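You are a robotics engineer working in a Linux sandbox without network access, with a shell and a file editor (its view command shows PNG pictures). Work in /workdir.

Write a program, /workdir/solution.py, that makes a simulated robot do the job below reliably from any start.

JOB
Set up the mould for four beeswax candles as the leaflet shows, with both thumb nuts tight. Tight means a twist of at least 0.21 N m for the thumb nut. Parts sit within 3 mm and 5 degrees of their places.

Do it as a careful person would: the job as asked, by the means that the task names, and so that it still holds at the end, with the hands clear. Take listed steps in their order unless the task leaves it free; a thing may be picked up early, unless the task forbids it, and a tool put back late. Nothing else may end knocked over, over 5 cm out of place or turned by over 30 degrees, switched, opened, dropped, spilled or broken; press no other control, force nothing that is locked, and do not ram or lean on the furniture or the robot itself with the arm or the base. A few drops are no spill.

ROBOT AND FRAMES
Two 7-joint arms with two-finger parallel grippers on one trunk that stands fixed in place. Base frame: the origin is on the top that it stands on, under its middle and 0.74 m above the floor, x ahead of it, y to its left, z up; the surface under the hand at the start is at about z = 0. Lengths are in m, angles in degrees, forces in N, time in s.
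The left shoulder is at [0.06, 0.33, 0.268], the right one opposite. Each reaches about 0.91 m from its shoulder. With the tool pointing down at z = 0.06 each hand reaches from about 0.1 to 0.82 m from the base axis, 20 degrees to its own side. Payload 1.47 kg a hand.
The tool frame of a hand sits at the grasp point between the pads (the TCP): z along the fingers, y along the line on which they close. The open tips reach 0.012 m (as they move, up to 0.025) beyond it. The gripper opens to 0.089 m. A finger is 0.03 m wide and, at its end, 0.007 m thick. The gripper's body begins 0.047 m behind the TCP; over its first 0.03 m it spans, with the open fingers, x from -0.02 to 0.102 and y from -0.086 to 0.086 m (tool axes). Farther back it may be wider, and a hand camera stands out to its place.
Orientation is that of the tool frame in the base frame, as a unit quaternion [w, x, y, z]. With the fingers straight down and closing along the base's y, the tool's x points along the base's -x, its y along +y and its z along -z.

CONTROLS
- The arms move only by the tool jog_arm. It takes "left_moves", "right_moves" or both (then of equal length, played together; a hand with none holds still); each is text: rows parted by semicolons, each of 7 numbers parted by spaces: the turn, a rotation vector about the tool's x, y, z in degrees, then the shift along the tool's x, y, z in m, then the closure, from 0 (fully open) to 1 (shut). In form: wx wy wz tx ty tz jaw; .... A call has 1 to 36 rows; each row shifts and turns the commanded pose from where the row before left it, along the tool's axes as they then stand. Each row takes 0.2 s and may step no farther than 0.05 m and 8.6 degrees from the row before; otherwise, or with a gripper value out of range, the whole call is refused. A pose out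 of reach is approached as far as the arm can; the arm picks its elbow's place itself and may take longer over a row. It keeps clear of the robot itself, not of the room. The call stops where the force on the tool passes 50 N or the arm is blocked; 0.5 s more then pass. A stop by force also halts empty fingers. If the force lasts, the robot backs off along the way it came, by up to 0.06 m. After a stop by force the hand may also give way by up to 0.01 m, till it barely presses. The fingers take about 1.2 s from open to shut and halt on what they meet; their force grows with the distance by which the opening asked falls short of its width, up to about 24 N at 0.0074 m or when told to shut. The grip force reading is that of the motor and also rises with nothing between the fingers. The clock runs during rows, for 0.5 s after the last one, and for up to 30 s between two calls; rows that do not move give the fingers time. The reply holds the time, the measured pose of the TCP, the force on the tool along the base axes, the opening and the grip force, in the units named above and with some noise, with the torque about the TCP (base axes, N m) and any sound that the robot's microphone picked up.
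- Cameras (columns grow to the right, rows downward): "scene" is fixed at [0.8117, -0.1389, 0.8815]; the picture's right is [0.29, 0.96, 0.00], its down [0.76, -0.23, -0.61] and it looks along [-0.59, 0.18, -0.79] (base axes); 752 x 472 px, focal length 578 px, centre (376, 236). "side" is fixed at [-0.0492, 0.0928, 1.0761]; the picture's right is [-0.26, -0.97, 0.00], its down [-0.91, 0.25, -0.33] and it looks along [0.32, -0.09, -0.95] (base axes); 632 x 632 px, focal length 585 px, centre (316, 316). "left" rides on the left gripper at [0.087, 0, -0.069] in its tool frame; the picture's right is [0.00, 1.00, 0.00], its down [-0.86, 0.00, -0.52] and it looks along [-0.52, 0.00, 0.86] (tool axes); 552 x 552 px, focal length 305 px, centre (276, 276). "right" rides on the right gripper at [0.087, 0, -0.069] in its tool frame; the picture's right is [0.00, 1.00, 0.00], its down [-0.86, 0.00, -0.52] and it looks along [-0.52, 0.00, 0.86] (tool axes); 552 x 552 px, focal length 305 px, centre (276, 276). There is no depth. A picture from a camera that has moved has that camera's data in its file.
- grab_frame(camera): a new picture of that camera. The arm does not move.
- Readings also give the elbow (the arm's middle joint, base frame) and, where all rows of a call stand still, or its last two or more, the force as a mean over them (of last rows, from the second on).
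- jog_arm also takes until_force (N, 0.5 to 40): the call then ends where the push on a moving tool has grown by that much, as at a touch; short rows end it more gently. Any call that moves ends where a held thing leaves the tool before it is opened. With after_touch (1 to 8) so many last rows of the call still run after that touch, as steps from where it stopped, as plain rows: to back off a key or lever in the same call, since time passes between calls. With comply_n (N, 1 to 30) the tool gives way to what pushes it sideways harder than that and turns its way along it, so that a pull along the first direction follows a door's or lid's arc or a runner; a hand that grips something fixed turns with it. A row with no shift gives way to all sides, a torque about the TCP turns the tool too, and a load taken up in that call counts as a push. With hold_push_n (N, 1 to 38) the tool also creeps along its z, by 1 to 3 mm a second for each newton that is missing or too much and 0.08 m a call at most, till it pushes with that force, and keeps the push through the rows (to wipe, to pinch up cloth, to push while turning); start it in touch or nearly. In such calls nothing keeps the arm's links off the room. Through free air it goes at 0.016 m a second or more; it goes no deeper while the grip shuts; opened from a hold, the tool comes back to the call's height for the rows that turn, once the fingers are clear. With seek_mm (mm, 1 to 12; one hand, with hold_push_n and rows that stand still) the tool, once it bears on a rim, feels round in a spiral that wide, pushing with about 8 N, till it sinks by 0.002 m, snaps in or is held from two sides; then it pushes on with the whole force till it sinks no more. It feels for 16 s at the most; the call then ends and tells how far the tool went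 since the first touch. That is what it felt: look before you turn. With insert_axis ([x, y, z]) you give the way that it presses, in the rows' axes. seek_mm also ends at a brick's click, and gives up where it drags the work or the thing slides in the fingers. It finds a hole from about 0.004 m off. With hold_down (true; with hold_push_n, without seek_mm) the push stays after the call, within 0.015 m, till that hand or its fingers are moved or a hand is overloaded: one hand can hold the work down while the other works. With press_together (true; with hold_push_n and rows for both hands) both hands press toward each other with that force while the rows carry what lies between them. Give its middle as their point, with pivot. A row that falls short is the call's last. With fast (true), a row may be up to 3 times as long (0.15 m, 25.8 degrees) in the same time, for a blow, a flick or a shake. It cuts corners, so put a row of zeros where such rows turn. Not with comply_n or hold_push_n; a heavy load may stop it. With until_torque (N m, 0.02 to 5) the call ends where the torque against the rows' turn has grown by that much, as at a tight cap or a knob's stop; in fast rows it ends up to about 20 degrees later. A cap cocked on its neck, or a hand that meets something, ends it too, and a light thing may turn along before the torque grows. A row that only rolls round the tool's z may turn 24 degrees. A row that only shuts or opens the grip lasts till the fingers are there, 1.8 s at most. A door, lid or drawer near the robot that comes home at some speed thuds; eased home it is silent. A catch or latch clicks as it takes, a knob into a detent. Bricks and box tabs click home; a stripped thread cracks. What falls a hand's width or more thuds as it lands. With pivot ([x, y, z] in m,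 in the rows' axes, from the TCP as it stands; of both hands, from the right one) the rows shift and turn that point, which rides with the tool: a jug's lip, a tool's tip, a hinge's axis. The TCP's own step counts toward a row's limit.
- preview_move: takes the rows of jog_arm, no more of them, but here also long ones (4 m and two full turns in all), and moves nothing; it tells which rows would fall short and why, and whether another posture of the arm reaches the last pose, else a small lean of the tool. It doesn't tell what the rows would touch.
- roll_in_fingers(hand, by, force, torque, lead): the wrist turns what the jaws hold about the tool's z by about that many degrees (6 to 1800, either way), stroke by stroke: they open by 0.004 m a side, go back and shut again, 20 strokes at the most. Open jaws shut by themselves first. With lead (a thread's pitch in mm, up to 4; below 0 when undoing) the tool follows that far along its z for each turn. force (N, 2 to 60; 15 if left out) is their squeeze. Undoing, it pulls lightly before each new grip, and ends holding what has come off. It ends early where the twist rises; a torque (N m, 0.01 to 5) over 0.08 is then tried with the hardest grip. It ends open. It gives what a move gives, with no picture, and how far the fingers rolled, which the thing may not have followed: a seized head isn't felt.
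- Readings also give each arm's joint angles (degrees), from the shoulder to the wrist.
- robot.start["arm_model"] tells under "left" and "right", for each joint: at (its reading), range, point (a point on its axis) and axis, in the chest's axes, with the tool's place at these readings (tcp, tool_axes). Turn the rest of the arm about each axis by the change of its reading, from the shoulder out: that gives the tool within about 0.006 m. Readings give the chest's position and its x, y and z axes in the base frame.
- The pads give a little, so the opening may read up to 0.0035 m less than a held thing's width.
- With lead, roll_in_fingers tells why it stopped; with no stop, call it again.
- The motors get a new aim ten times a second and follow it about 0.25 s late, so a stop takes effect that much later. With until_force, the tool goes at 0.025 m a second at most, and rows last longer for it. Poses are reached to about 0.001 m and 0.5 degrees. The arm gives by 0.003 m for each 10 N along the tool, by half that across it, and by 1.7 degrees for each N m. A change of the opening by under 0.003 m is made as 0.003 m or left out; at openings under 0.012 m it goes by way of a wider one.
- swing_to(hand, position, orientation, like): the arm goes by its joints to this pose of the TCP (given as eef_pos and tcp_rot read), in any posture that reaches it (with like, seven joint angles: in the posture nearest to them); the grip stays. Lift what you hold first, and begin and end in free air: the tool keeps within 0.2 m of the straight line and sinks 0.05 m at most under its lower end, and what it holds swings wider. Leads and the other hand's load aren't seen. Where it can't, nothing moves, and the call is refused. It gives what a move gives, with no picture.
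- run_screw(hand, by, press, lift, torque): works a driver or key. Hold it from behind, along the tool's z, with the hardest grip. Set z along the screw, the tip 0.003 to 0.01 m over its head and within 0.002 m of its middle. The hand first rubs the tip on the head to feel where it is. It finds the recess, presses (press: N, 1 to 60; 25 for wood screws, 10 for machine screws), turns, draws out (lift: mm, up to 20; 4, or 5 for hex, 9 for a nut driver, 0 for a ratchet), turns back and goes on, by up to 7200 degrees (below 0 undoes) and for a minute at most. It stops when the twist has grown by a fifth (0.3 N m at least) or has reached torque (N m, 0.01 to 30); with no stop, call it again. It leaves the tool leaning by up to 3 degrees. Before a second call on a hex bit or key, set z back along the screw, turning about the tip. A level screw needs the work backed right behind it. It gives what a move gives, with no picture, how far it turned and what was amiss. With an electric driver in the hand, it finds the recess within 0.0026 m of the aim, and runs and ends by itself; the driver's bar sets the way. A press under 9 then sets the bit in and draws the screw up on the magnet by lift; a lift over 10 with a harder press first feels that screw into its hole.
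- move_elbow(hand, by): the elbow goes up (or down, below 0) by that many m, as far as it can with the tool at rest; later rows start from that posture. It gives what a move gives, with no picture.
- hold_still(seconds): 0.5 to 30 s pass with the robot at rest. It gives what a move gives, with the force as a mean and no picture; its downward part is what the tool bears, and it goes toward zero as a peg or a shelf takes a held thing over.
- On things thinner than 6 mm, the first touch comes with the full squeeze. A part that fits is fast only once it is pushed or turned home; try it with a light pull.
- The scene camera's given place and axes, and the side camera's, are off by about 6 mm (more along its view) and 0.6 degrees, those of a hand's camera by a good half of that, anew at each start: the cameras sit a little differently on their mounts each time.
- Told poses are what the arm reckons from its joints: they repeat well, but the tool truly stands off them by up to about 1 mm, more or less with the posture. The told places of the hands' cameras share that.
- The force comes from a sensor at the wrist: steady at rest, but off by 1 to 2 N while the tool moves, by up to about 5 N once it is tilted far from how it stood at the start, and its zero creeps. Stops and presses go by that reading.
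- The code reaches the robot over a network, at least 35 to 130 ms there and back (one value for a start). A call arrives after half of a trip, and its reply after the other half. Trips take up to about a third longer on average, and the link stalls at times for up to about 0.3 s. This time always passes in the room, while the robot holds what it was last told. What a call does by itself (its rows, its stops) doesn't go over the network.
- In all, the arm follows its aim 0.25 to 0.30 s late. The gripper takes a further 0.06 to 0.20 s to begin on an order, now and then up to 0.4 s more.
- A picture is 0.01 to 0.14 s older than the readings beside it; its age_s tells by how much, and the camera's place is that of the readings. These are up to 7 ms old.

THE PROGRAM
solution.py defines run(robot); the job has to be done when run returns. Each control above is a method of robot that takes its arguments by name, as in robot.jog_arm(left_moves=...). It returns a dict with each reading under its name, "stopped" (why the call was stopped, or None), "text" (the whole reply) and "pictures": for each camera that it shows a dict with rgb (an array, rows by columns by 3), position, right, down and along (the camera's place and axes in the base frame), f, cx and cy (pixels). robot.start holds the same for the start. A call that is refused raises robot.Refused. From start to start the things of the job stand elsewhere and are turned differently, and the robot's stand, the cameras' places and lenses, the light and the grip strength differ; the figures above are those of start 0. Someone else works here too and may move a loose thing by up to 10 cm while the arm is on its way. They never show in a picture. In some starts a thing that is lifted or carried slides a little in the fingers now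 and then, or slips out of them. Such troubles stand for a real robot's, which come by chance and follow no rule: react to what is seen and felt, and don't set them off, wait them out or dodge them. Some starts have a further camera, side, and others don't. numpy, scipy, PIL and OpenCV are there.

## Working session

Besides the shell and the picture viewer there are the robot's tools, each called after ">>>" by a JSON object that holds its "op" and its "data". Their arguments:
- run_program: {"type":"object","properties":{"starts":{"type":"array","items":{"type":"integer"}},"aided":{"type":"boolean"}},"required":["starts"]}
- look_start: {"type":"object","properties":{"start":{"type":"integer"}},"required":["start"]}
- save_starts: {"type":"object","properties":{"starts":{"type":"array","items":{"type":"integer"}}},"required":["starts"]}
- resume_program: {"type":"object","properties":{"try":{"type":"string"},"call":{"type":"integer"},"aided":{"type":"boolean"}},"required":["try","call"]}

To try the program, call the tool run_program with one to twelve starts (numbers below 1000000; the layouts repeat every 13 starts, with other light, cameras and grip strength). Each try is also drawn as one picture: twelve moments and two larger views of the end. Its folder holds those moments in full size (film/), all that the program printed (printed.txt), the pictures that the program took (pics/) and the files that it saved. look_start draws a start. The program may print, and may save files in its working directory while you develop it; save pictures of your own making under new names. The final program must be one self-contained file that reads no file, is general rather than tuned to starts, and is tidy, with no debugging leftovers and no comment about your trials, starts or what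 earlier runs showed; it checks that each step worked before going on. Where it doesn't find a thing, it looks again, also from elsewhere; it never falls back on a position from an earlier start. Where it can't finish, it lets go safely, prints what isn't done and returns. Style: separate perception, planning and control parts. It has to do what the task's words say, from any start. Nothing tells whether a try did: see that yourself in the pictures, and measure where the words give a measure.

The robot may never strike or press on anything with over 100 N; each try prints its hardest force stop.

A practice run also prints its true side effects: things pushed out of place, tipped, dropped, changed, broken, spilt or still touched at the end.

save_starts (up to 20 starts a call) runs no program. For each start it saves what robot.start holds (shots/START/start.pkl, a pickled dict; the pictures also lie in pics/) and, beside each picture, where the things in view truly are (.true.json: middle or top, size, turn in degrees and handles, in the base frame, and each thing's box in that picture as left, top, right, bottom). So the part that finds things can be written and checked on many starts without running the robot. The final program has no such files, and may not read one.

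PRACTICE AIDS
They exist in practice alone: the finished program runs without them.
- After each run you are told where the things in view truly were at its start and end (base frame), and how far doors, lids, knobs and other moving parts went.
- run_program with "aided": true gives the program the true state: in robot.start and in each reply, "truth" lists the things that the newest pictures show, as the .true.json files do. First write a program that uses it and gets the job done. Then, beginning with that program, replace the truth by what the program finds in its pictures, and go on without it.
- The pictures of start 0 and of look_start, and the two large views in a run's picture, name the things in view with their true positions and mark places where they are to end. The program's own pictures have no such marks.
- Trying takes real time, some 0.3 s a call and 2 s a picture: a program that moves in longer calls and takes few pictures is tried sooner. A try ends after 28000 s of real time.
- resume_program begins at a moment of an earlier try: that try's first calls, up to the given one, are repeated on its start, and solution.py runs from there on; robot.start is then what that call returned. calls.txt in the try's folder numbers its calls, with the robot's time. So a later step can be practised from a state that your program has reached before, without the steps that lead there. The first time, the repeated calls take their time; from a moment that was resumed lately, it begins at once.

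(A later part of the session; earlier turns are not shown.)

```bash
cd /workdir && sed -n 420,640p src/60_job.py
```

```text
class Tightener:
    """Turns the thumb nuts with the left hand, whose finger tips pass just over the pan's end walls."""

    def __init__(self, bench):
        self.bench, self.arm, self.easings = bench, bench.arms['left'], 0

    def _over(self, x, tips, opening, across=False):
        """The hand's pose that far along the foot, closing along or across it, with the finger tips at that height."""
        foot = self.bench.foot
        return hand_down(carried(foot, (x, 0, tips + finger_reach(opening))), heading(foot) + (0 if across else 90))

    def _go_to(self, nut):
        self.bench.make_way_for(self.arm)
        self.arm.rise()
        self.arm.open_to(NUT_OPENING)
        self.arm.travel(self._over(nut.x, STUD_TOP + 0.01, NUT_OPENING))

    def _touch_down(self, x, opening, highest, lowest):
        """The height at which fingers that far apart meet something, that far along the foot."""
        arm = self.arm
        arm.move(self._over(x, STUD_TOP, opening), step=0.02)
        arm.open_to(opening)
        if not arm.feel(self._over(x, highest + 0.003, opening), 8, 0.005):
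            if arm.feel(self._over(x, lowest - 0.003, opening), 2, 0.002):
                height = arm.pose[2, 3] - finger_reach(arm.opening)
                arm.move(self._over(x, max(height + 0.008, 0.121), opening), step=0.01)
                return height
        raise Setback('the pan or a thumb nut was not felt where it should be')

    def _feel_wall(self, nut):
        """The height of the pan's end wall beside the nut, felt with the inner finger squarely over it."""
        return self._touch_down(nut.x + 0.0014 * np.sign(nut.x), NUT_OPENING, END_WALL_TOP + 0.003, END_WALL_TOP)

    def _grip(self, nut, wall):
        """Shuts the fingers on the nut; returns the hand's pose."""
        start = self._over(nut.x, wall + 0.0026, NUT_WIDTH)
        self.arm.move(start, step=0.01)
        self.arm.shut()
        if abs(self.arm.opening - NUT_WIDTH) > 0.004:
            raise Setback('the fingers missed a thumb nut')
        return start

    def _return_to(self, start):
        """Lets go of the nut and turns the hand back, clear of the pan's side walls."""
        turned = wrapped(hand_yaw(start) - hand_yaw(self.arm.aim) - 90) + 90
        self.arm.open_to(NUT_OPENING)
        self.arm.move(raised(start, 0.01) @ turn(Z, turned))
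        self.arm.roll(-turned)

    def _ease_pan(self, nut):
        """Lifts the pan a little near this nut and lets it down again, so that a tube that leans under it stands up."""
        arm, grip = self.arm, GRIPS[PAN, UPRIGHT][0]
        hand = self._over(nut.x / 2, PAN_TOP, grip.width, across=True)
        arm.rise()
        arm.open_to(grip.opening)
        arm.travel(raised(hand, 0.025))
        if not arm.feel(hand, 5, 0.005):
            arm.shut()
            arm.feel(raised(hand, 0.004), 5, 0.002)
            trace('lifted', inverse(hand) @ arm.pose, arm.opening, arm._reading('contact_force'))  #DEV
            arm.feel(raised(hand, -0.003), SEAT_FORCE, 0.002)
            trace('lowered', inverse(hand) @ arm.pose, arm.opening, arm._reading('contact_force'))  #DEV
            arm.open_to(grip.opening)

    def run_down(self, nut, gap):
        """Screws the nut down till it is about that gap short of the pan, which has to lie flat meanwhile."""
        self._go_to(nut)
        top = 0.123
        for _ in range(7):
            wall = self._feel_wall(nut)
            if wall > END_WALL_TOP + 0.0012 and self.easings < 4:
                self.easings += 1
                trace('HIGH', round(wall / MM, 2))  #DEV
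                self._ease_pan(nut)
                raise Setback('the pan did not lie flat on the tubes')
            top = self._touch_down(nut.x, 0.016, min(top, 0.123), NUT_TOP)
            degrees = min((top - wall - gap - NUT_TOP + END_WALL_TOP) / NUT_PITCH * 360, 1260)
            trace('nut', round(wall / MM, 2), round(top / MM, 2), round(degrees))  #DEV
            nut.z = top - NUT_TOP + PAN_TOP
            if degrees < 150:
                return
            self.arm.open_to(NUT_OPENING)
            strokes = int(degrees / 180 + 0.999)
            for _ in range(strokes):
                start = self._grip(nut, wall)
                resisted = self.arm.roll(degrees / strokes, until_torque=0.15)
                self._return_to(start)
                if resisted:
                    break
        raise Setback('a thumb nut does not run down its thread')

    def tighten(self, nut, step):
        """Turns the nut on till it resists with the wanted twist, or with the most that the pads can give."""
        self._go_to(nut)
        zero = self.arm.resting_twist()
        for _ in range(6):
            wall = self._feel_wall(nut)
            start, twists, turned, firm = self._grip(nut, wall), [0.0], 0, False
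            while turned < 165 and not firm:
                step = 3.5 if twists[-1] > 0.1 else step
                self.arm.roll(step)
                turned += step
                twists.append(self.arm.twist - zero)
                steady = np.convolve(twists, (0.5, 0.5), 'valid')
                firm = steady[-1] > WANTED_TWIST or steady.max() > max(LEAST_TWIST, steady[-1] + 0.08)
            trace('tighten', round(wall / MM, 1), firm, turned, round(zero, 3), ' '.join(f'{100 * twist:.0f}' for twist in twists))  #DEV
            self._return_to(start)
            if firm:
                nut.z = PAN_TOP
                return
        raise Setback('a thumb nut does not get tight')


# ======================================================================================
# The job
# ======================================================================================
TRIES = 14


class Job:
    def __init__(self, robot):
        self.bench = Bench(robot)
        self.fitter, self.tightener = Fitter(self.bench), Tightener(self.bench)
        self.tubes = [Place(TUBE, x, FOOT_TOP, PLUG_TOP) for x in CELLS]
        self.pan = [Place(PAN, 0, TUBE_TOP, STUD_TOP)]
        self.nuts = [Place(NUT, x, THREAD_START, STUD_TOP) for x in STUDS]
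        self.bar = [Place(BAR, 0, NUT_TOP, STUD_TOP)]
        self.pins = [Place(PIN, x, BAR_TOP - PIN_SHAFT, BAR_TOP) for x in CELLS[::-1]]
        self.steps = [('find the parts', self.find_parts),
                      ('stand the tubes on the plugs', lambda: self.fill(self.tubes)),
                      ('lay the pouring pan on', lambda: self.fill(self.pan)),
                      ('put the thumb nuts on', lambda: self.fill(self.nuts)),
                      ('tighten the thumb nuts', self.screw_down),
                      ('lay the wick bar on', lambda: self.fill(self.bar)),
                      ('hang the wick pins in', lambda: self.fill(self.pins)),
                      ('check the mould', self.check)]

    def persist(self, step, after_setback=None):
        """Does the step, trying again after each setback."""
        for count in range(TRIES):
            try:
                if count and after_setback:
                    after_setback()
                return step()
            except Setback as setback:
                print(f'Setback: {setback}.')
                trace('SETBACK', setback)  #DEV
                reason = setback
                if setback.lost_at is not None:
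                    self.bench.last_seen = setback.lost_at
        raise Unfinished(reason)

    def find_parts(self):
        for arm in self.bench.arms.values():
            self.persist(arm.flip_wrist)
        self.persist(self.bench.take_stock)

    def review(self, places):
        if not self.fitter.holder():
            bench = self.bench
            bench.review(min(bench.arms.values(), key=lambda arm: abs(arm.aim[1, 3])), places)

    def fill(self, places):
        def empty():
            return [place for place in places if place not in self.bench.built]

        def fill_next():
            checkpoint(self)  #DEV
            for place in empty()[:1]:
                self.fitter.install(place)

        for _ in range(2 * len(places) + 2):
            if not empty():
                return
            self.persist(fill_next, lambda: self.review(places))
        raise Unfinished(f'the {places[0].part.name} does not stay at its place')

    def screw_down(self):
        def look_again():
            self.bench.review(self.tightener.arm, [])

        checkpoint(self)  #DEV
        self.persist(look_again)
        for nut, gap in zip(self.nuts[::-1], (FIRST_NUT_GAP, 0)):
            self.persist(lambda: self.tightener.run_down(nut, gap), look_again)
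        checkpoint(self)  #DEV
        for step in (15, 3.5):
            for nut in self.nuts[::-1]:
                self.persist(lambda: self.tightener.tighten(nut, step), look_again)

    def check(self):
        self.persist(lambda: self.review(self.pins))
        self.fill(self.pins)

    def clear_hands(self):
        """Sets down whatever is still held and takes both hands away from the work."""
        for arm in self.bench.arms.values():
            try:
                if arm.grasp:
                    self.persist(lambda: arm.grasp and self.fitter.set_down(arm))
                self.persist(lambda: self.bench.park(arm))
            except Unfinished as reason:
                print(f'The {arm.side} hand could not be taken clear: {reason}.')

    def do(self):
        try:
            while self.steps:
                self.steps[0][1]()
                self.steps.pop(0)
            print('The mould is set up.')
        except Exception as reason:
            trace('ENDED', __import__('traceback').format_exc())  #DEV
            print(f'Stopped: {reason}. Not done: {", ".join(name for name, _ in self.steps)}.')
        self.clear_hands()


def run(robot):
    Job(robot).do()
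```

```bash
cd /workdir && awk 'NR>520 && NR<680' runs/065_start116/calls.txt | cut -c1-110 | awk 'NR%2==1' | head -90; ls runs/065_start116/pics | grep png | sed -n 60,150p | tr '\n' ' '; cat dev/quiet.py dev/state.py dev/shim.py dev/ck.py
```

```text
521 719.2 s jog_arm
523 721.3 s jog_arm
525 724.3 s jog_arm
527 726.7 s jog_arm
529 728.4 s jog_arm
531 730.1 s jog_arm
533 731.8 s jog_arm
535 733.7 s jog_arm
537 735.6 s jog_arm
539 739.9 s swing_to
541 741.6 s grab_frame
543 744.4 s jog_arm
545 746.3 s jog_arm
547 750.8 s swing_to
549 753.5 s swing_to
551 757.6 s swing_to
553 763.8 s swing_to
555 766.0 s swing_to
557 770.6 s swing_to
559 788.9 s jog_arm
561 791.6 s jog_arm
563 792.7 s jog_arm
565 794.6 s grab_frame
567 799.2 s jog_arm
569 803.3 s swing_to
571 805.1 s swing_to
573 806.4 s grab_frame
575 808.5 s jog_arm
577 811.2 s jog_arm
579 812.5 s jog_arm
581 814.7 s jog_arm
583 816.0 s grab_frame
585 818.1 s jog_arm
587 820.9 s jog_arm
589 822.2 s jog_arm
591 824.6 s jog_arm
593 825.9 s grab_frame
595 827.6 s grab_frame
597 829.7 s jog_arm
599 832.3 s jog_arm
601 833.6 s jog_arm
603 835.9 s jog_arm
605 837.2 s grab_frame
607 839.5 s jog_arm
609 842.2 s jog_arm
611 843.9 s jog_arm
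613 845.2 s jog_arm
615 847.6 s jog_arm
617 849.9 s jog_arm
619 851.5 s grab_frame
621 854.4 s jog_arm
623 855.7 s jog_arm
625 858.0 s jog_arm
627 859.4 s grab_frame
629 861.4 s jog_arm
631 864.1 s jog_arm
633 865.4 s jog_arm
635 867.9 s jog_arm
637 869.2 s grab_frame
639 870.9 s grab_frame
641 873.0 s jog_arm
643 875.7 s jog_arm
645 877.0 s jog_arm
647 879.3 s jog_arm
649 880.6 s grab_frame
651 882.3 s grab_frame
653 884.1 s grab_frame
655 886.1 s jog_arm
657 888.7 s jog_arm
659 890.0 s jog_arm
661 892.3 s jog_arm
663 893.6 s grab_frame
665 895.4 s grab_frame
667 897.1 s grab_frame
669 899.2 s jog_arm
671 902.0 s jog_arm
673 904.3 s swing_to
675 906.2 s swing_to
677 907.5 s grab_frame
679 909.6 s jog_arm
590_left.png 593_left.png 597_left.png 599_left.png 601_left.png 603_left.png 608_left.png 613_left.png 616_left.png 621_left.png 624_left.png 629_left.png 634_left.png 639_left.png 644_left.png 646_left.png 652_left.png 657_left.png 662_left.png 664_left.png 671_left.png 674_left.png 679_left.png 684_left.png 689_left.png 691_left.png 697_left.png 702_left.png 704_left.png 706_left.png 711_left.png 716_left.png 718_left.png 720_left.png 727_left.png 730_left.png 735_left.png 740_left.png 746_left.png 748_left.png 753_left.png 758_left.png 763_left.png 768_left.png 775_left.png 778_left.png 783_left.png 788_left.png 793_left.png 795_left.png 801_left.png 806_left.png 808_left.png 813_left.png 818_left.png 825_left.png 828_left.png 833_left.png 838_left.png 843_left.png 848_left.png 854_left.png 856_left.png 861_left.png 866_left.png 868_left.png 875_left.png 878_left.png 883_left.png 888_left.png 890_left.png 897_left.png 902_right.png 906_right.png 910_right.png 913_right.png 920_right.png 924_right.png 927_right.png 931_right.png 934_right.png 941_right.png 945_right.png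 948_right.png 953_right.png 956_right.png 963_right.png 967_right.png 970_right.png 974_right.png 977_right.png def print(*a):
    import builtins
    if not str(a[0]).startswith('Setback'): builtins.print(*a)

RESUME=b'\x80\x04\x957\x12\x00\x00\x00\x00\x00\x00}\x94(\x8c\x01t\x94G@\x80\x12fffff\x8c\x04foot\x94\x8c\x16numpy._core.multiarray\x94\x8c\x0c_reconstruct\x94\x93\x94\x8c\x05numpy\x94\x8c\x07ndarray\x94\x93\x94K\x00\x85\x94C\x01b\x94\x87\x94R\x94(K\x01K\x04K\x04\x86\x94h\x06\x8c\x05dtype\x94\x93\x94\x8c\x02f8\x94\x89\x88\x87\x94R\x94(K\x03\x8c\x01<\x94NNNJ\xff\xff\xff\xffJ\xff\xff\xff\xffK\x00t\x94b\x89C\x80\xa3\xb8\xa9\x171N\xac\xbf_R\xae\xc1x\xf3\xef?\x00\x00\x00\x00\x00\x00\x00\x00y _\xc2t \xcd?bR\xae\xc1x\xf3\xef\xbf\xa4\xb8\xa9\x171N\xac\xbf\x00\x00\x00\x00\x00\x00\x00\x00\xa2\x1a7D\x99r\xa0?\x00\x00\x00\x00\x00\x00\x00\x00\x00\x00\x00\x00\x00\x00\x00\x00\xfa\xff\xff\xff\xff\xff\xef?\xaeq\xe2\xbf\x13\xb5\xed\xbe\x00\x00\x00\x00\x00\x00\x00\x00\x00\x00\x00\x00\x00\x00\x00\x00\x00\x00\x00\x00\x00\x00\x00\x00\x00\x00\x00\x00\x00\x00\xf0?\x94t\x94b\x8c\x05built\x94]\x94(K\x00K\x01K\x02K\x03K\x04K\x05K\x06e\x8c\x01z\x94]\x94(G?\x90bM\xd2\xf1\xa9\xfcG?\x90bM\xd2\xf1\xa9\xfcG?\x90bM\xd2\xf1\xa9\xfcG?\x90bM\xd2\xf1\xa9\xfcG?\xb8\x93t\xbcj~\xfaG?\xbb\x98\xc7\xe2\x82@\xb8G?\xb9\xe1\xb0\x89\xa0\'RG?\xbdB\xc3\xc9\xee\xcb\xfbG?\x9cw\x9akP\xb0\xf0G?\x9cw\x9akP\xb0\xf0G?\x9cw\x9akP\xb0\xf0G?\x9cw\x9akP\xb0\xf0e\x8c\x05loose\x94]\x94(K\x01h\x05h\x08K\x00\x85\x94h\n\x87\x94R\x94(K\x01K\x04K\x04\x86\x94h\x12\x89C\x80\x00\x00\x00\x00\x00\x00\xf0?\x00\x00\x00\x00\x00\x00\x00\x00\x00\x00\x00\x00\x00\x00\x00\x00Rc\x98\x7f\xb3s\xd6?\x00\x00\x00\x00\x00\x00\x00\x00\x00\x00\x00\x00\x00\x00\xf0?\x00\x00\x00\x00\x00\x00\x00\x00\xd2\xf5b\xba\x16Y\xd1\xbf\x00\x00\x00\x00\x00\x00\x00\x00\x00\x00\x00\x00\x00\x00\x00\x00\x00\x00\x00\x00\x00\x00\xf0?\xfc\xa9\xf1\xd2Mb\x80?\x00\x00\x00\x00\x00\x00\x00\x00\x00\x00\x00\x00\x00\x00\x00\x00\x00\x00\x00\x00\x00\x00\x00\x00\x00\x00\x00\x00\x00\x00\xf0?\x94t\x94b\x86\x94K\x01h\x05h\x08K\x00\x85\x94h\n\x87\x94R\x94(K\x01K\x04K\x04\x86\x94h\x12\x89C\x80\x00\x00\x00\x00\x00\x00\xf0?\x00\x00\x00\x00\x00\x00\x00\x00\x00\x00\x00\x00\x00\x00\x00\x00\xe0c0\xed~\xbd\xd6?\x00\x00\x00\x00\x00\x00\x00\x00\x00\x00\x00\x00\x00\x00\xf0?\x00\x00\x00\x00\x00\x00\x00\x00\x13\xa6\xfe\x98Xn\xcc\xbf\x00\x00\x00\x00\x00\x00\x00\x00\x00\x00\x00\x00\x00\x00\x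00\x00\x00\x00\x00\x00\x00\x00\xf0?\xfc\xa9\xf1\xd2Mb\x80?\x00\x00\x00\x00\x00\x00\x00\x00\x00\x00\x00\x00\x00\x00\x00\x00\x00\x00\x00\x00\x00\x00\x00\x00\x00\x00\x00\x00\x00\x00\xf0?\x94t\x94b\x86\x94K\x01h\x05h\x08K\x00\x85\x94h\n\x87\x94R\x94(K\x01K\x04K\x04\x86\x94h\x12\x89C\x80\x00\x00\x00\x00\x00\x00\xf0?\x00\x00\x00\x00\x00\x00\x00\x00\x00\x00\x00\x00\x00\x00\x00\x00xX{WR\xfb\xd6?\x00\x00\x00\x00\x00\x00\x00\x00\x00\x00\x00\x00\x00\x00\xf0?\x00\x00\x00\x00\x00\x00\x00\x00\x9e*[E\x8f\x13\xc6\xbf\x00\x00\x00\x00\x00\x00\x00\x00\x00\x00\x00\x00\x00\x00\x00\x00\x00\x00\x00\x00\x00\x00\xf0?\xfc\xa9\xf1\xd2Mb\x80?\x00\x00\x00\x00\x00\x00\x00\x00\x00\x00\x00\x00\x00\x00\x00\x00\x00\x00\x00\x00\x00\x00\x00\x00\x00\x00\x00\x00\x00\x00\xf0?\x94t\x94b\x86\x94K\x01h\x05h\x08K\x00\x85\x94h\n\x87\x94R\x94(K\x01K\x04K\x04\x86\x94h\x12\x89C\x80\x00\x00\x00\x00\x00\x00\xf0?\x00\x00\x00\x00\x00\x00\x00\x00\x00\x00\x00\x00\x00\x00\x00\x00\xfc\x01\xdaZ\x82>\xd6?\x00\x00\x00\x00\x00\x00\x00\x00\x00\x00\x00\x00\x00\x00\xf0?\x00\x00\x00\x00\x00\x00\x00\x00\xbcX\x94\xf0\x03\x9d\xd4\xbf\x00\x00\x00\x00\x00\x00\x00\x00\x00\x00\x00\x00\x00\x00\x00\x00\x00\x00\x00\x00\x00\x00\xf0?\xfc\xa9\xf1\xd2Mb\x80?\x00\x00\x00\x00\x00\x00\x00\x00\x00\x00\x00\x00\x00\x00\x00\x00\x00\x00\x00\x00\x00\x00\x00\x00\x00\x00\x00\x00\x00\x00\xf0?\x94t\x94b\x86\x94K\x03h\x05h\x08K\x00\x85\x94h\n\x87\x94R\x94(K\x01K\x04K\x04\x86\x94h\x12\x89C\x80E\x9c\xda\xba\xc1A\xc0\xbfV\x9c/\xf5\xa8\xbd\xef\xbf\x00\x00\x00\x00\x00\x00\x00\x00\xd1\x11\xcd\xae\x11"\xd1?U\x9c/\xf5\xa8\xbd\xef?E\x9c\xda\xba\xc1A\xc0\xbf\x00\x00\x00\x00\x00\x00\x00\x00\xe3J\xde`\x1e8\xd5?\x00\x00\x00\x00\x00\x00\x00\x00\x00\x00\x00\x00\x00\x00\x00\x00\xff\xff\xff\xff\xff\xff\xef?\xfb\xa9\xf1\xd2Mb\x90?\x00\x00\x00\x00\x00\x00\x00\x00\x00\x00\x00\x00\x00\x00\x00\x00\x00\x00\x00\x00\x00\x00\x00\x00\x00\x00\x00\x00\x00\x00\xf0?\x94t\x94b\x86\x94e\x8c\x08fixtures\x94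]\x94(K\x01h\x1f\x86\x94K\x01h&\x86\x94K\x01h-\x86\x94K\x01h4\x86\x94K\x02h\x05h\x08K\x00\x85\x94h\n\x87\x94R\x94(K\x01K\x04K\x04\x86\x94h\x12\x89C\x80\x00\x00\x00\x00\x00\x00\xf0?\x00\x00\x00\x00\x00\x00\x00\x00\x00\x00\x00\x00\x00\x00\x00\x00\x99\xd1\t\xbc \xb1\xc9?\x00\x00\x00\x00\x00\x00\x00\x00\x00\x00\x00\x00\x00\x00\xf0?\x00\x00\x00\x00\x00\x00\x00\x00 -o\xcd\xd00\xd2\xbf\x00\x00\x00\x00\x00\x00\x00\x00\x00\x00\x00\x00\x00\x00\x00\x00\x00\x00\x00\x00\x00\x00\xf0?\xfc\xa9\xf1\xd2Mb\x80?\x00\x00\x00\x00\x00\x00\x00\x00\x00\x00\x00\x00\x00\x00\x00\x00\x00\x00\x00\x00\x00\x00\x00\x00\x00\x00\x00\x00\x00\x00\xf0?\x94t\x94b\x86\x94K\x02h\x05h\x08K\x00\x85\x94h\n\x87\x94R\x94(K\x01K\x04K\x04\x86\x94h\x12\x89C\x80\x00\x00\x00\x00\x00\x00\xf0?\x00\x00\x00\x00\x00\x00\x00\x00\x00\x00\x00\x00\x00\x00\x00\x00\x13\xba)\x98\xed\xab\xca?\x00\x00\x00\x00\x00\x00\x00\x00\x00\x00\x00\x00\x00\x00\xf0?\x00\x00\x00\x00\x00\x00\x00\x00\xf8k\xa2\x15\x9d\x99\xc7\xbf\x00\x00\x00\x00\x00\x00\x00\x00\x00\x00\x00\x00\x00\x00\x00\x00\x00\x00\x00\x00\x00\x00\xf0?\xfc\xa9\xf1\xd2Mb\x80?\x00\x00\x00\x00\x00\x00\x00\x00\x00\x00\x00\x00\x00\x00\x00\x00\x00\x00\x00\x00\x00\x00\x00\x00\x00\x00\x00\x00\x00\x00\xf0?\x94t\x94b\x86\x94K\x02h\x05h\x08K\x00\x85\x94h\n\x87\x94R\x94(K\x01K\x04K\x04\x86\x94h\x12\x89C\x80\x00\x00\x00\x00\x00\x00\xf0?\x00\x00\x00\x00\x00\x00\x00\x00\x00\x00\x00\x00\x00\x00\x00\x00`\xd9\x02\xb7\x13q\xd2?\x00\x00\x00\x00\x00\x00\x00\x00\x00\x00\x00\x00\x00\x00\xf0?\x00\x00\x00\x00\x00\x00\x00\x003\x7f"]\xe7n\xc8\xbf\x00\x00\x00\x00\x00\x00\x00\x00\x00\x00\x00\x00\x00\x00\x00\x00\x00\x00\x00\x00\x00\x00\xf0?\xfc\xa9\xf1\xd2Mb\x80?\x00\x00\x00\x00\x00\x00\x00\x00\x00\x00\x00\x00\x00\x00\x00\x00\x00\x00\x00\x00\x00\x00\x00\x00\x00\x00\x00\x00\x00\x00\xf0?\x94t\x94b\x86\x94K\x02h\x05h\x08K\x00\x85\x94h\n\x87\x94R\x94(K\x01K\x04K\x04\x86\x94h\x12\x89C\x80\x00\x00\x00\x00\x00\x00\xf0?\x00\x00\x00\x00\x00\x00\x00\x00\x00\x00\x00\x00\x00\x00\x00\x00\x97\xee\xda\x89\xc6\xf2\xd1?\x00\x00\x00\x00\x00\x00\x00\x00\x00\x00\x00\x00\x00\x00\xf0?\x00\x00\x00\x00\x00\x00\x00\x00\x97\xe4\x99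;\xda\x98\xd2\xbf\x00\x00\x00\x00\x00\x00\x00\x00\x00\x00\x00\x00\x00\x00\x00\x00\x00\x00\x00\x00\x00\x00\xf0?\xfc\xa9\xf1\xd2Mb\x80?\x00\x00\x00\x00\x00\x00\x00\x00\x00\x00\x00\x00\x00\x00\x00\x00\x00\x00\x00\x00\x00\x00\x00\x00\x00\x00\x00\x00\x00\x00\xf0?\x94t\x94b\x86\x94K\x00h\x05h\x08K\x00\x85\x94h\n\x87\x94R\x94(K\x01K\x04K\x04\x86\x94h\x12\x89C\x80\x1a\x9e\x8d\x96l\xd0\xc1?\xa8My\xb5F\xa0\xe2? :\t\x1b\xf8\xa2\xe9\xbf\x1f\x85\xebQ\xb8\x1e\xdf?z\x940\xa9F\xb0\xef\xbf>g\x1f\xa3\x19\xf1\xb4?Q+9\xdb\xeb\xd2\xbc\xbf\x80\x14\xaeG\xe1zt\xbf\x00\x00\x00\x00\x00\x00\x00\x00\xa7\xf4\x97\x9bw\xe3\xe9?_Zu\x04#\xcf\xe2?\x00\x00\x00\x00\x00\x00\x00\x00\x00\x00\x00\x00\x00\x00\x00\x00\x00\x00\x00\x00\x00\x00\x00\x00\x00\x00\x00\x00\x00\x00\x00\x00\x00\x00\x00\x00\x00\x00\xf0?\x94t\x94b\x86\x94e\x8c\x04arms\x94}\x94(\x8c\x04left\x94h\x05h\x08K\x00\x85\x94h\n\x87\x94R\x94(K\x01K\x04K\x04\x86\x94h\x12\x89C\x80\xbfb\xbb\xaf\x9a\xdfg?\xb0\x9e\xfe\x9b\xbar\xeb\xbf-\xae\xd9\xf0\x19s\xe0\xbf\xc1\x8d\xaf\rK\x9f\xb5?W\xacPf\xea\xff\xef?t\xcd\xe1C\xa7\x90q?S7uc\xd8ZX\xbf\xaa\xac\x84|\xe7\x1e\x1f\xbf\xb5:P\x8f\xff\x80l?n\x08\x93\xc0\x05s\xe0\xbf\xf4\x96KJ\xc2r\xeb?\xa4\xfbb\xe8\x06\n\xb1\xbf\x00\x00\x00\x00\x00\x00\x00\x00\x00\x00\x00\x00\x00\x00\x00\x00\x00\x00\x00\x00\x00\x00\x00\x00\x00\x00\x00\x00\x00\x00\xf0?\x94t\x94bh\x05h\x08K\x00\x85\x94h\n\x87\x94R\x94(K\x01K\x04K\x04\x86\x94h\x12\x89C\x80V\xba\xa0\xd3A\xb1\xef?7T.\x80K\xad\xad\xbf \xa4R\x88A\x13\xc0\xbf\x12\x14?\xc6\xdc\xb5\xcc?\x01\x8bm\xabJ\x8c\xad\xbf\x1e6\x9eE7\xf2\xef\xbfH\xb5;A\xa1\x1fw?\x94\xf6\x06_\x98L\xb5\xbf4v\x91\xd1\r\x17\xc0\xbf`\x8f\xea5~$[?\x82cF,\x02\xbf\xef\xbf\\\xfeC\xfa\xed\xeb\xc8?\x00\x00\x00\x00\x00\x00\x00\x00\x00\x00\x00\x00\x00\x00\x00\x00\x00\x00\x00\x00\x00\x00\x00\x00\x00\x00\x00\x00\x00\x00\xf0?\x94t\x94bG?\xe3jmM\xa9\xb56\x87\x94\x8c\x05right\x94h\x05h\x08K\x00\x85\x94h\n\x87\x94R\x94(K\x01K\x04K\x04\x86\x94h\x12\x89C\x80\xd2\xf3\x12\xa1q$t?\xe7e\x93\xd3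;_\xeb\xbf\xe8r\xa4\x84V\x93\xe0\xbf\x17\xe6\x14++o\xb6?\x10_\x11>\xd1\xff\xef?\x9e\xf8\xfd\xa6x\xd0z?\xce2\x1cd>\x94U\xbf\xb3[\x81\xe4\xd9^h\xbf=T\x94\xc2\x05\x81r?_r)\xb70\x93\xe0\xbf\xee\x83\x1fXW_\xeb?\xa9\x9b\x80`3\xa0\xb3\xbf\x00\x00\x00\x00\x00\x00\x00\x00\x00\x00\x00\x00\x00\x00\x00\x00\x00\x00\x00\x00\x00\x00\x00\x00\x00\x00\x00\x00\x00\x00\xf0?\x94t\x94bh\x05h\x08K\x00\x85\x94h\n\x87\x94R\x94(K\x01K\x04K\x04\x86\x94h\x12\x89C\x80\x00\x00\x00\x00\x00\x00\xb0\xbc\x00\x00\x00\x00\x00\x00\xf0\xbf\x07\\\x143&\xa6a9333333\xd3?\x00\x00\x00\x00\x00\x00\xf0\xbf\x00\x00\x00\x00\x00\x00\xb0<\x07\\\x143&\xa6\xa1<R\xb8\x1e\x85\xebQ\xd8\xbf\x07\\\x143&\xa6\xa1\xbc\x00\x00\x00\x00\x00\x00\x00\x00\x00\x00\x00\x00\x00\x00\xf0\xbf333333\xd3?\x00\x00\x00\x00\x00\x00\x00\x00\x00\x00\x00\x00\x00\x00\x00\x00\x00\x00\x00\x00\x00\x00\x00\x00\x00\x00\x00\x00\x00\x00\xf0?\x94t\x94bG?\xd9+%d\xac\x95\x92\x87\x94u\x8c\x05steps\x94K\x04\x8c\x05start\x94}\x94(\x8c\tarm_model\x94}\x94(\x8c\x04left\x94}\x94(\x8c\x02at\x94]\x94(G@Q\xac\xcc\xcc\xcc\xcc\xcdG\xc0<\xf333333G\xc0G\xd5\xc2\x8f\\(\xf6G@^j\xe1G\xae\x14{G\xc05aG\xae\x14z\xe1G@S\xdf\\(\xf5\xc2\x8fG\xc0b\xa0\xa3\xd7\n=qe\x8c\x05range\x94]\x94(]\x94(G\xc0e\xe0\x00\x00\x00\x00\x00G@e\xe0\x00\x00\x00\x00\x00e]\x94(G\xc0]\x00\x00\x00\x00\x00\x00G@]\x80\x00\x00\x00\x00\x00e]\x94(G\xc0e\xe0\x00\x00\x00\x00\x00G@e\xe0\x00\x00\x00\x00\x00e]\x94(G\xc0\x08\x00\x00\x00\x00\x00\x00G@f\xa0\x00\x00\x00\x00\x00e]\x94(G\xc0e\xe0\x00\x00\x00\x00\x00G@e\xe0\x00\x00\x00\x00\x00e]\x94(G\xc0W\xc0\x00\x00\x00\x00\x00G@f@\x00\x00\x00\x00\x00e]\x94(G\xc0e\xe0\x00\x00\x00\x00\x00G@e\xe0\x00\x00\x00\x00\x00ee\x8c\x05point\x94]\x94(]\x94(G?\xae\xb8Q\xeb\x85\x1e\xb8G?\xd5\x1e\xb8Q\xeb\x85\x1fG\x00\x00\x00\x00\x00\x00\x00\x00e]\x94(G?\xae\xb8Q\xeb\x85\x1e\xb8G?\xd5\x1e\xb8Q\xeb\x85\x1fG\x00\x00\x00\x00\x00\x00\x00\x00e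]\x94(G?\x8a\xd4,<\x9e\xec\xc0G?\xdd\xb0\x89\xa0\'RTG?\xd0h\xdb\x8b\xacq\re]\x94(G?\xae\xb8Q\xeb\x85\x1e\xb8G?\xdc\xa3\xd7\n=p\xa4G?\xd1\x81\x06$\xdd/\x1be]\x94(G?\xd7\xfb\x15\xb5s\xea\xb3G?\xd2\xae}Vl\xf4\x1fG?\xd2\x0f\x90\x96\xbb\x98\xc8e]\x94(G?\xd7\xfb\x15\xb5s\xea\xb3G?\xd2\xae}Vl\xf4\x1fG?\xd2\x0f\x90\x96\xbb\x98\xc8e]\x94(G?\xdc\'RT`\xaaeG?\xd0/\x83{J#:G?\xc7\xb4\xa23\x9c\x0e\xbfee\x8c\x04axis\x94]\x94(]\x94(G\x00\x00\x00\x00\x00\x00\x00\x00G\x00\x00\x00\x00\x00\x00\x00\x00G\xbf\xf0\x00\x00\x00\x00\x00\x00e]\x94(G?\xee3\x9c\x0e\xbe\xdf\xa4G?\xd5(\x8c\xe7\x03\xaf\xb8G\x00\x00\x00\x00\x00\x00\x00\x00e]\x94(G?\xc4z\xe1G\xae\x14{G\xbf\xdd<6\x114\x04\xeaG\xbf\xec\x00\x00\x00\x00\x00\x00e]\x94(G?\xda\xfb~\x90\xff\x97$G?\xea\xa9\x93\x0b\xe0\xde\xd3G\xbf\xd6\xe7\xd5f\xcfA\xf2e]\x94(G\xbf\xea\xfe\xc5m\\\xfa\xadG?\xe0)\xc7y\xa6\xb5\x0bG?\xc7K\xc6\xa7\xef\x9d\xb2e]\x94(G?\xe0q\x0c\xb2\x95\xe9\xe2G?\xebs\xea\xb3g\xa0\xf9G?F\xf0\x06\x8d\xb8\xba\xc7e]\x94(G\xbfF\xf0\x06\x8d\xb8\xba\xc7G\xbf:6\xe2\xeb\x1cC-G?\xf0\x00\x00\x00\x00\x00\x00ee\x8c\x06slides\x94]\x94(\x89\x89\x89\x89\x89\x89\x89e\x8c\x03tcp\x94]\x94(G?\xdc(\xf5\xc2\x8f\\)G?\xd01&\xe9x\xd4\xfeG?\xa2\x1f\xf2\xe4\x8e\x8are\x8c\ttool_axes\x94]\x94(]\x94(G\xbf\xf0\x00\x00\x00\x00\x00\x00G\xbfR\x05\xbc\x01\xa3n/G\xbfF\xf0\x06\x8d\xb8\xba\xc7e]\x94(G\xbfR\x05\xbc\x01\xa3n/G?\xf0\x00\x00\x00\x00\x00\x00G?:6\xe2\xeb\x1cC-e]\x94(G?F\xf0\x06\x8d\xb8\xba\xc7G?:6\xe2\xeb\x1cC-G\xbf\xf0\x00\x00\x00\x00\x00\x00eeu\x8c\x05right\x94}\x94(h\x8e]\x94(G@G\xf5\xc2\x8f\\(\xf6G\xc02\xfdp\xa3\xd7\n=G\xc0&G\xae\x14z\xe1HG@]^\xb8Q\xeb\x85\x1fG\xc0\x0c\x8f\\(\xf5\xc2\x8fG@TQG\xae\x14z\xe1G\xc0a\xbcz\xe1G\xae\x14eh\x90]\x94(]\x94(G\xc0e\xe0\x00\x00\x00\x00\x00G@e\xe0\x00\x00\x00\x00\x00e]\x94(G\xc0]\x00\x00\x00\x00\x00\x00G@]\x80\x00\x00\x00\x00\x00e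]\x94(G\xc0e\xe0\x00\x00\x00\x00\x00G@e\xe0\x00\x00\x00\x00\x00e]\x94(G\xc0\x08\x00\x00\x00\x00\x00\x00G@f\xa0\x00\x00\x00\x00\x00e]\x94(G\xc0e\xe0\x00\x00\x00\x00\x00G@e\xe0\x00\x00\x00\x00\x00e]\x94(G\xc0W\xc0\x00\x00\x00\x00\x00G@f@\x00\x00\x00\x00\x00e]\x94(G\xc0e\xe0\x00\x00\x00\x00\x00G@e\xe0\x00\x00\x00\x00\x00eeh\x99]\x94(]\x94(G?\xae\xb8Q\xeb\x85\x1e\xb8G\xbf\xd5\x1e\xb8Q\xeb\x85\x1fG\x00\x00\x00\x00\x00\x00\x00\x00e]\x94(G?\xae\xb8Q\xeb\x85\x1e\xb8G\xbf\xd5\x1e\xb8Q\xeb\x85\x1fG\x00\x00\x00\x00\x00\x00\x00\x00e]\x94(G\xbfo\xf2\xe4\x8e\x8aq\xdeG\xbf\xd9\xa5\x11\x9c\xe0u\xf7G?\xd1\xbc\x01\xa3n.\xb2e]\x94(G?\xa2\x95\xe9\xe1\xb0\x89\xa0G\xbf\xd7\xc5\x04\x81o\x00iG?\xd2\xcfA\xf2\x12\xd7se]\x94(G?\xd42\xcaW\xa7\x86\xc2G\xbf\xc4z\xe1G\xae\x14{G?\xd4V\xd5\xcf\xaa\xcd\x9fe]\x94(G?\xd42\xcaW\xa7\x86\xc2G\xbf\xc4z\xe1G\xae\x14{G?\xd4V\xd5\xcf\xaa\xcd\x9fe]\x94(G?\xd8\x06\x8d\xb8\xba\xc7\x11G\xbf\xbc\xfa\xac\xd9\xe8>BG?\xcc?\xe5\xc9\x1d\x14\xe4eeh\xa2]\x94(]\x94(G\x00\x00\x00\x00\x00\x00\x00\x00G\x00\x00\x00\x00\x00\x00\x00\x00G?\xf0\x00\x00\x00\x00\x00\x00e]\x94(G\xbf\xe7\xc0\x1a6\xe2\xeb\x1cG?\xe5rGE8\xef5G\x00\x00\x00\x00\x00\x00\x00\x00e]\x94(G\xbf\xcb\xe7l\x8bC\x95\x81G\xbf\xce\xe9x\xd4\xfd\xf3\xb6G?\xeeBZ\xeec\x1f\x8ae]\x94(G\xbf\xe3a\xe4\xf7e\xfd\x8bG?\xe9a\xe4\xf7e\xfd\x8bG?\xb0\x1a6\xe2\xeb\x1cCe]\x94(G?\xe8\xf1\xa9\xfb\xe7l\x8bG?\xe3o\xd2\x1f\xf2\xe4\x8fG\xbf\xc3\x9c\x0e\xbe\xdf\xa4@e]\x94(G\xbf\xe3\xa9\xfb\xe7l\x8bDG?\xe9>\xab6z\x0f\x91G?V\xf0\x06\x8d\xb8\xba\xc7e]\x94(G\xbf`bM\xd2\xf1\xa9\xfcG?*6\xe2\xeb\x1cC-G\xbf\xf0\x00\x00\x00\x00\x00\x00eeh\xab]\x94(\x89\x89\x89\x89\x89\x89\x89eh\xad]\x94(G?\xd8\x01\xa3n.\xb1\xc4G\xbf\xbc\xfa\xac\xd9\xe8>BG?\xb2&\x80\x9dIQ\x83eh\xaf]\x94(]\x94(G\xbf\xf0\x00\x00\x00\x00\x00\x00G?l\xac\x081&\xe9yG?`bM\xd2\xf1\xa9\xfce]\x94(G?l\xac\x081&\xe9yG?\xf0\x00\x00\x00\x00\x00\x00G?*6\xe2\xeb\x1cC-e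]\x94(G\xbf`bM\xd2\xf1\xa9\xfcG?*6\xe2\xeb\x1cC-G\xbf\xf0\x00\x00\x00\x00\x00\x00eeuu\x8c\x0echest position\x94]\x94(G\x00\x00\x00\x00\x00\x00\x00\x00G\xbf*6\xe2\xeb\x1cC-G?\xd1&\xe9x\xd4\xfd\xf4eu\x8c\x04last\x94h\x05h\x08K\x00\x85\x94h\n\x87\x94R\x94(K\x01K\x03\x85\x94h\x12\x89C\x18X\xa85\xcd;N\xd5?\r\xe0-\x90\xa0\xf8\xb1\xbf\xf1c\xcc]K\xc8\xcf?\x94t\x94bu.'

import pickle as _pk
_LOG=[]; _T=[]; _NOW=[0]; _CK=[]; _RESTS=list(RACKED)+[r for v in ASTRAY.values() for r in v]; _START={}; _FIX=[LEAFLET_STAND,HOLDERS[PIN],HOLDERS[TUBE]]
np.set_printoptions(precision=2,suppress=True,linewidth=200)
def keep(arm,picture):
    p=dict(picture); p['rgb']=cv2.imencode('.png',p['rgb'])[1]
    _LOG.append(dict(tag=f't{_NOW[0]:.0f}',side=arm.side,pic=p,mount=arm.camera.mount,held=arm.held,part=arm.grasp and arm.grasp.part.name,read={k:v for k,v in arm.reply.items() if k not in('pictures','arm_model')}))
def _f(a):
    if isinstance(a,np.ndarray) and a.shape==(4,4):
        return '<'+' '.join(f'{v:.1f}' for v in a[:3,3]*1000)+'|'+' '.join(f'{v:.1f}' for v in rotation_from(np.eye(4),a))+'>'
    if isinstance(a,(list,tuple)): return '['+' '.join(map(_f,a))+']'
    if isinstance(a,(float,np.floating)): return f'{a:.4g}'
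    return str(a)
def describe(t): return f'{t.part.name[-4:]}:{attitude(t)[:3]}{"R"*t.rest.racked}{(t.middle*1000).round().astype(int)}t{angle_between(t.pose[:3,2],Z):.0f}e{t.edges:.2f}h{t.hue:.1f}'
def trace(*a): _T.append(f't{_NOW[0]:.0f} p{len(_LOG)-1} '+' '.join(map(_f,a)))
def heard(arm,control,arguments):
    r=arm.reply; _NOW[0]=r['t']; s=r['stopped']
    if s and 'asked' not in s: trace('STOP',arm.side,arm.pose,s[:200])
    if 'out of reach' in r['text']: trace('REACH',arm.side,arm.pose)
    for k,v in r.items():
        if 'sound' in k or 'heard' in k: trace('SOUND',k,v)
def _places(j): return j.tubes+j.pan+j.nuts+j.bar+j.pins
def checkpoint(j):
    b=j.bench; P=_places(j)
    if j.fitter.holder(): return
    _CK.append(dict(t=_NOW[0],foot=b.foot,built=[P.index(p) for p in b.built],z=[p.z for p in P],loose=[(_RESTS.index(t.rest),t.pose) for t in b.loose],
        fixtures=[(_FIX.index(s),p) for s,p in b.fixtures],arms={s:(a.camera.mount,a.aim,a.jaw) for s,a in b.arms.items()},
        steps=len(j.steps)+_START.get('cut',0),start=_START,last=b.last_seen))
    _pk.dump(_CK,open('ck.pkl','wb')); trace('CK',len(_CK)-1,len(b.built))
def _restore(j,c):
    b=j.bench; P=_places(j); b.foot=c['foot']; b.built=[P[i] for i in c['built']]; b.last_seen=c['last'] if c['last'].ndim==1 else c['last'][:3,3]
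    for p,z in zip(P,c['z']): p.z=z
    for i,pose in c['loose']:
        t=object.__new__(Thing); t.rest=_RESTS[i]; t.part=t.rest.part; t.pose=pose; t.edges=t.hue=1; b.loose.append(t)
    b.fixtures=[(_FIX[s],p) for s,p in c['fixtures']]
    for s,a in b.arms.items(): a.camera.mount,a.aim,a.jaw=c['arms'][s]
    j.steps=j.steps[-c['steps']:]
_FAULTS=dict(globals().get('FAULTS',{})); _CARRIES={}; _swing=Arm.swing
def _faulty(arm,pose,joints):
    g=arm.grasp
    if g and distance(pose,arm.aim)>0.13 and g.attitude==UPRIGHT:
        n=g.part.name.split()[-1]; k=_CARRIES[n]=_CARRIES.get(n,-1)+1
        if (n,k) in _FAULTS:
            f=_FAULTS[n,k]; rng=np.random.default_rng(int(arm.aim[0,3]*1e5)%1000+k); f=rng.uniform(0.15,0.9) if f is None else f
            a=arm.aim; m=pose_of(a[:3,3]*(1-f)+f*pose[:3,3],a[:3,:3]@Rotation.from_rotvec(np.radians(rotation_from(a,pose))*f).as_matrix())
            _swing(arm,m,arm.kinematics.posture(m)[0]); arm.grasp=None; arm.jaw=1-(g.grip.width+0.012)/0.089
            arm.move(shift(*(0.06*unit(pose[:3,3]-a[:3,3])))@m,step=0.02); trace('INJECTED',n,arm.aim)
            raise Setback(f'the {g.part.name} slipped out of the fingers (injected)',arm.aim[:3,3])
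    _swing(arm,pose,joints)
if _FAULTS: Arm.swing=_faulty
def run(robot):
    try:
        c=_pk.loads(RESUME) if 'RESUME' in globals() else None
        if c: robot.start.update(c['start'])
        _START.update({k:robot.start[k] for k in('arm_model','chest position')})
        j=Job(robot)
        if c: _restore(j,c)
        if 'STOP_AFTER' in globals(): j.steps=j.steps[:len(j.steps)-8+STOP_AFTER]; _START['cut']=8-STOP_AFTER
        if 'experiment' in globals(): experiment(j,robot)
        else: j.do()
    except Exception:
        import traceback; trace('CRASH',traceback.format_exc()); print('CRASH',traceback.format_exc()[-400:])
    finally:
        open('trace.txt','w').write('\n'.join(_T)+'\n'); _pk.dump(_LOG,open('log.pkl','wb')); _pk.dump(_CK,open('ck.pkl','wb')); print('end t',_NOW[0])
import sys,pickle,re,numpy as np
run,k=sys.argv[1],int(sys.argv[2]); c=pickle.load(open(f'/workdir/runs/{run}/ck.pkl','rb'))[k]
if len(sys.argv)>3: exec(sys.argv[3])
open('/workdir/dev/state.py','w').write(f'\nRESUME={pickle.dumps(c)!r}\n')
print(c['t'],c['built'],c['steps']); print(''.join(l[:90] for l in open(f'/workdir/runs/{run}/calls.txt') if f" {c['t']:.1f}" in l[:30]))
```

```bash
cd /workdir && ls runs/065_start116/pics | grep png | sed -n 48,66p | tr '\n' ' '; python3 - <<'E'
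from PIL import Image, ImageDraw
import glob
d='runs/065_start116/pics/'
names=['590','593','597','599','601','603','608','697','702','763','778','793']
W=Image.new('RGB',(4*400,3*400))
for i,n in enumerate(names):
    im=Image.open(d+n+'_left.png').convert('RGB').resize((400,400)); ImageDraw.Draw(im).text((4,4),n,fill='yellow'); W.paste(im,(i%4*400,i//4*400))
W.save('v/b116.png')
E
grep -n grab runs/065_start116/calls.txt | sed -n 45,120p | awk -F'[: ]' '{printf "%s@%s ",$2,$3}'
```

```text
195_left.png 199_left.png 203_left.png 206_left.png 215_left.png 219_left.png 222_left.png 227_left.png 230_left.png 239_left.png 242_left.png 244_left.png 590_left.png 593_left.png 597_left.png 599_left.png 601_left.png 603_left.png 608_left.png 170@251.5 174@256.4 177@259.0 185@273.6 189@279.5 192@282.3 196@289.3 199@291.8 207@303.2 210@306.6 212@309.3 541@741.6 544@744.5 548@750.8 550@753.5 552@757.7 554@763.8 558@770.6 562@791.7 565@794.6 570@803.3 573@806.4 578@811.3 583@816.0 588@821.0 593@825.9 595@827.6 600@832.4 605@837.2 610@842.3 612@844.0 619@851.5 622@854.5 627@859.4 632@864.2 637@869.2 639@870.9 644@875.8 649@880.6 651@882.3 653@884.1 658@888.8 663@893.6 665@895.4 667@897.1 674@904.4 677@907.5 682@912.3 687@917.1 692@922.0 694@923.6 699@928.5 704@933.4 709@938.1 714@942.9 721@950.2 724@953.3 729@958.0 734@962.8 739@967.6 741@969.3 746@974.1 751@978.9 753@980.6 758@985.4 763@990.3 770@997.4 773@1000.5 778@1005.2 783@1010.1 788@1014.9 793@1019.8 798@1024.6 800@1026.3 805@1031.2 810@1036.0 
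```

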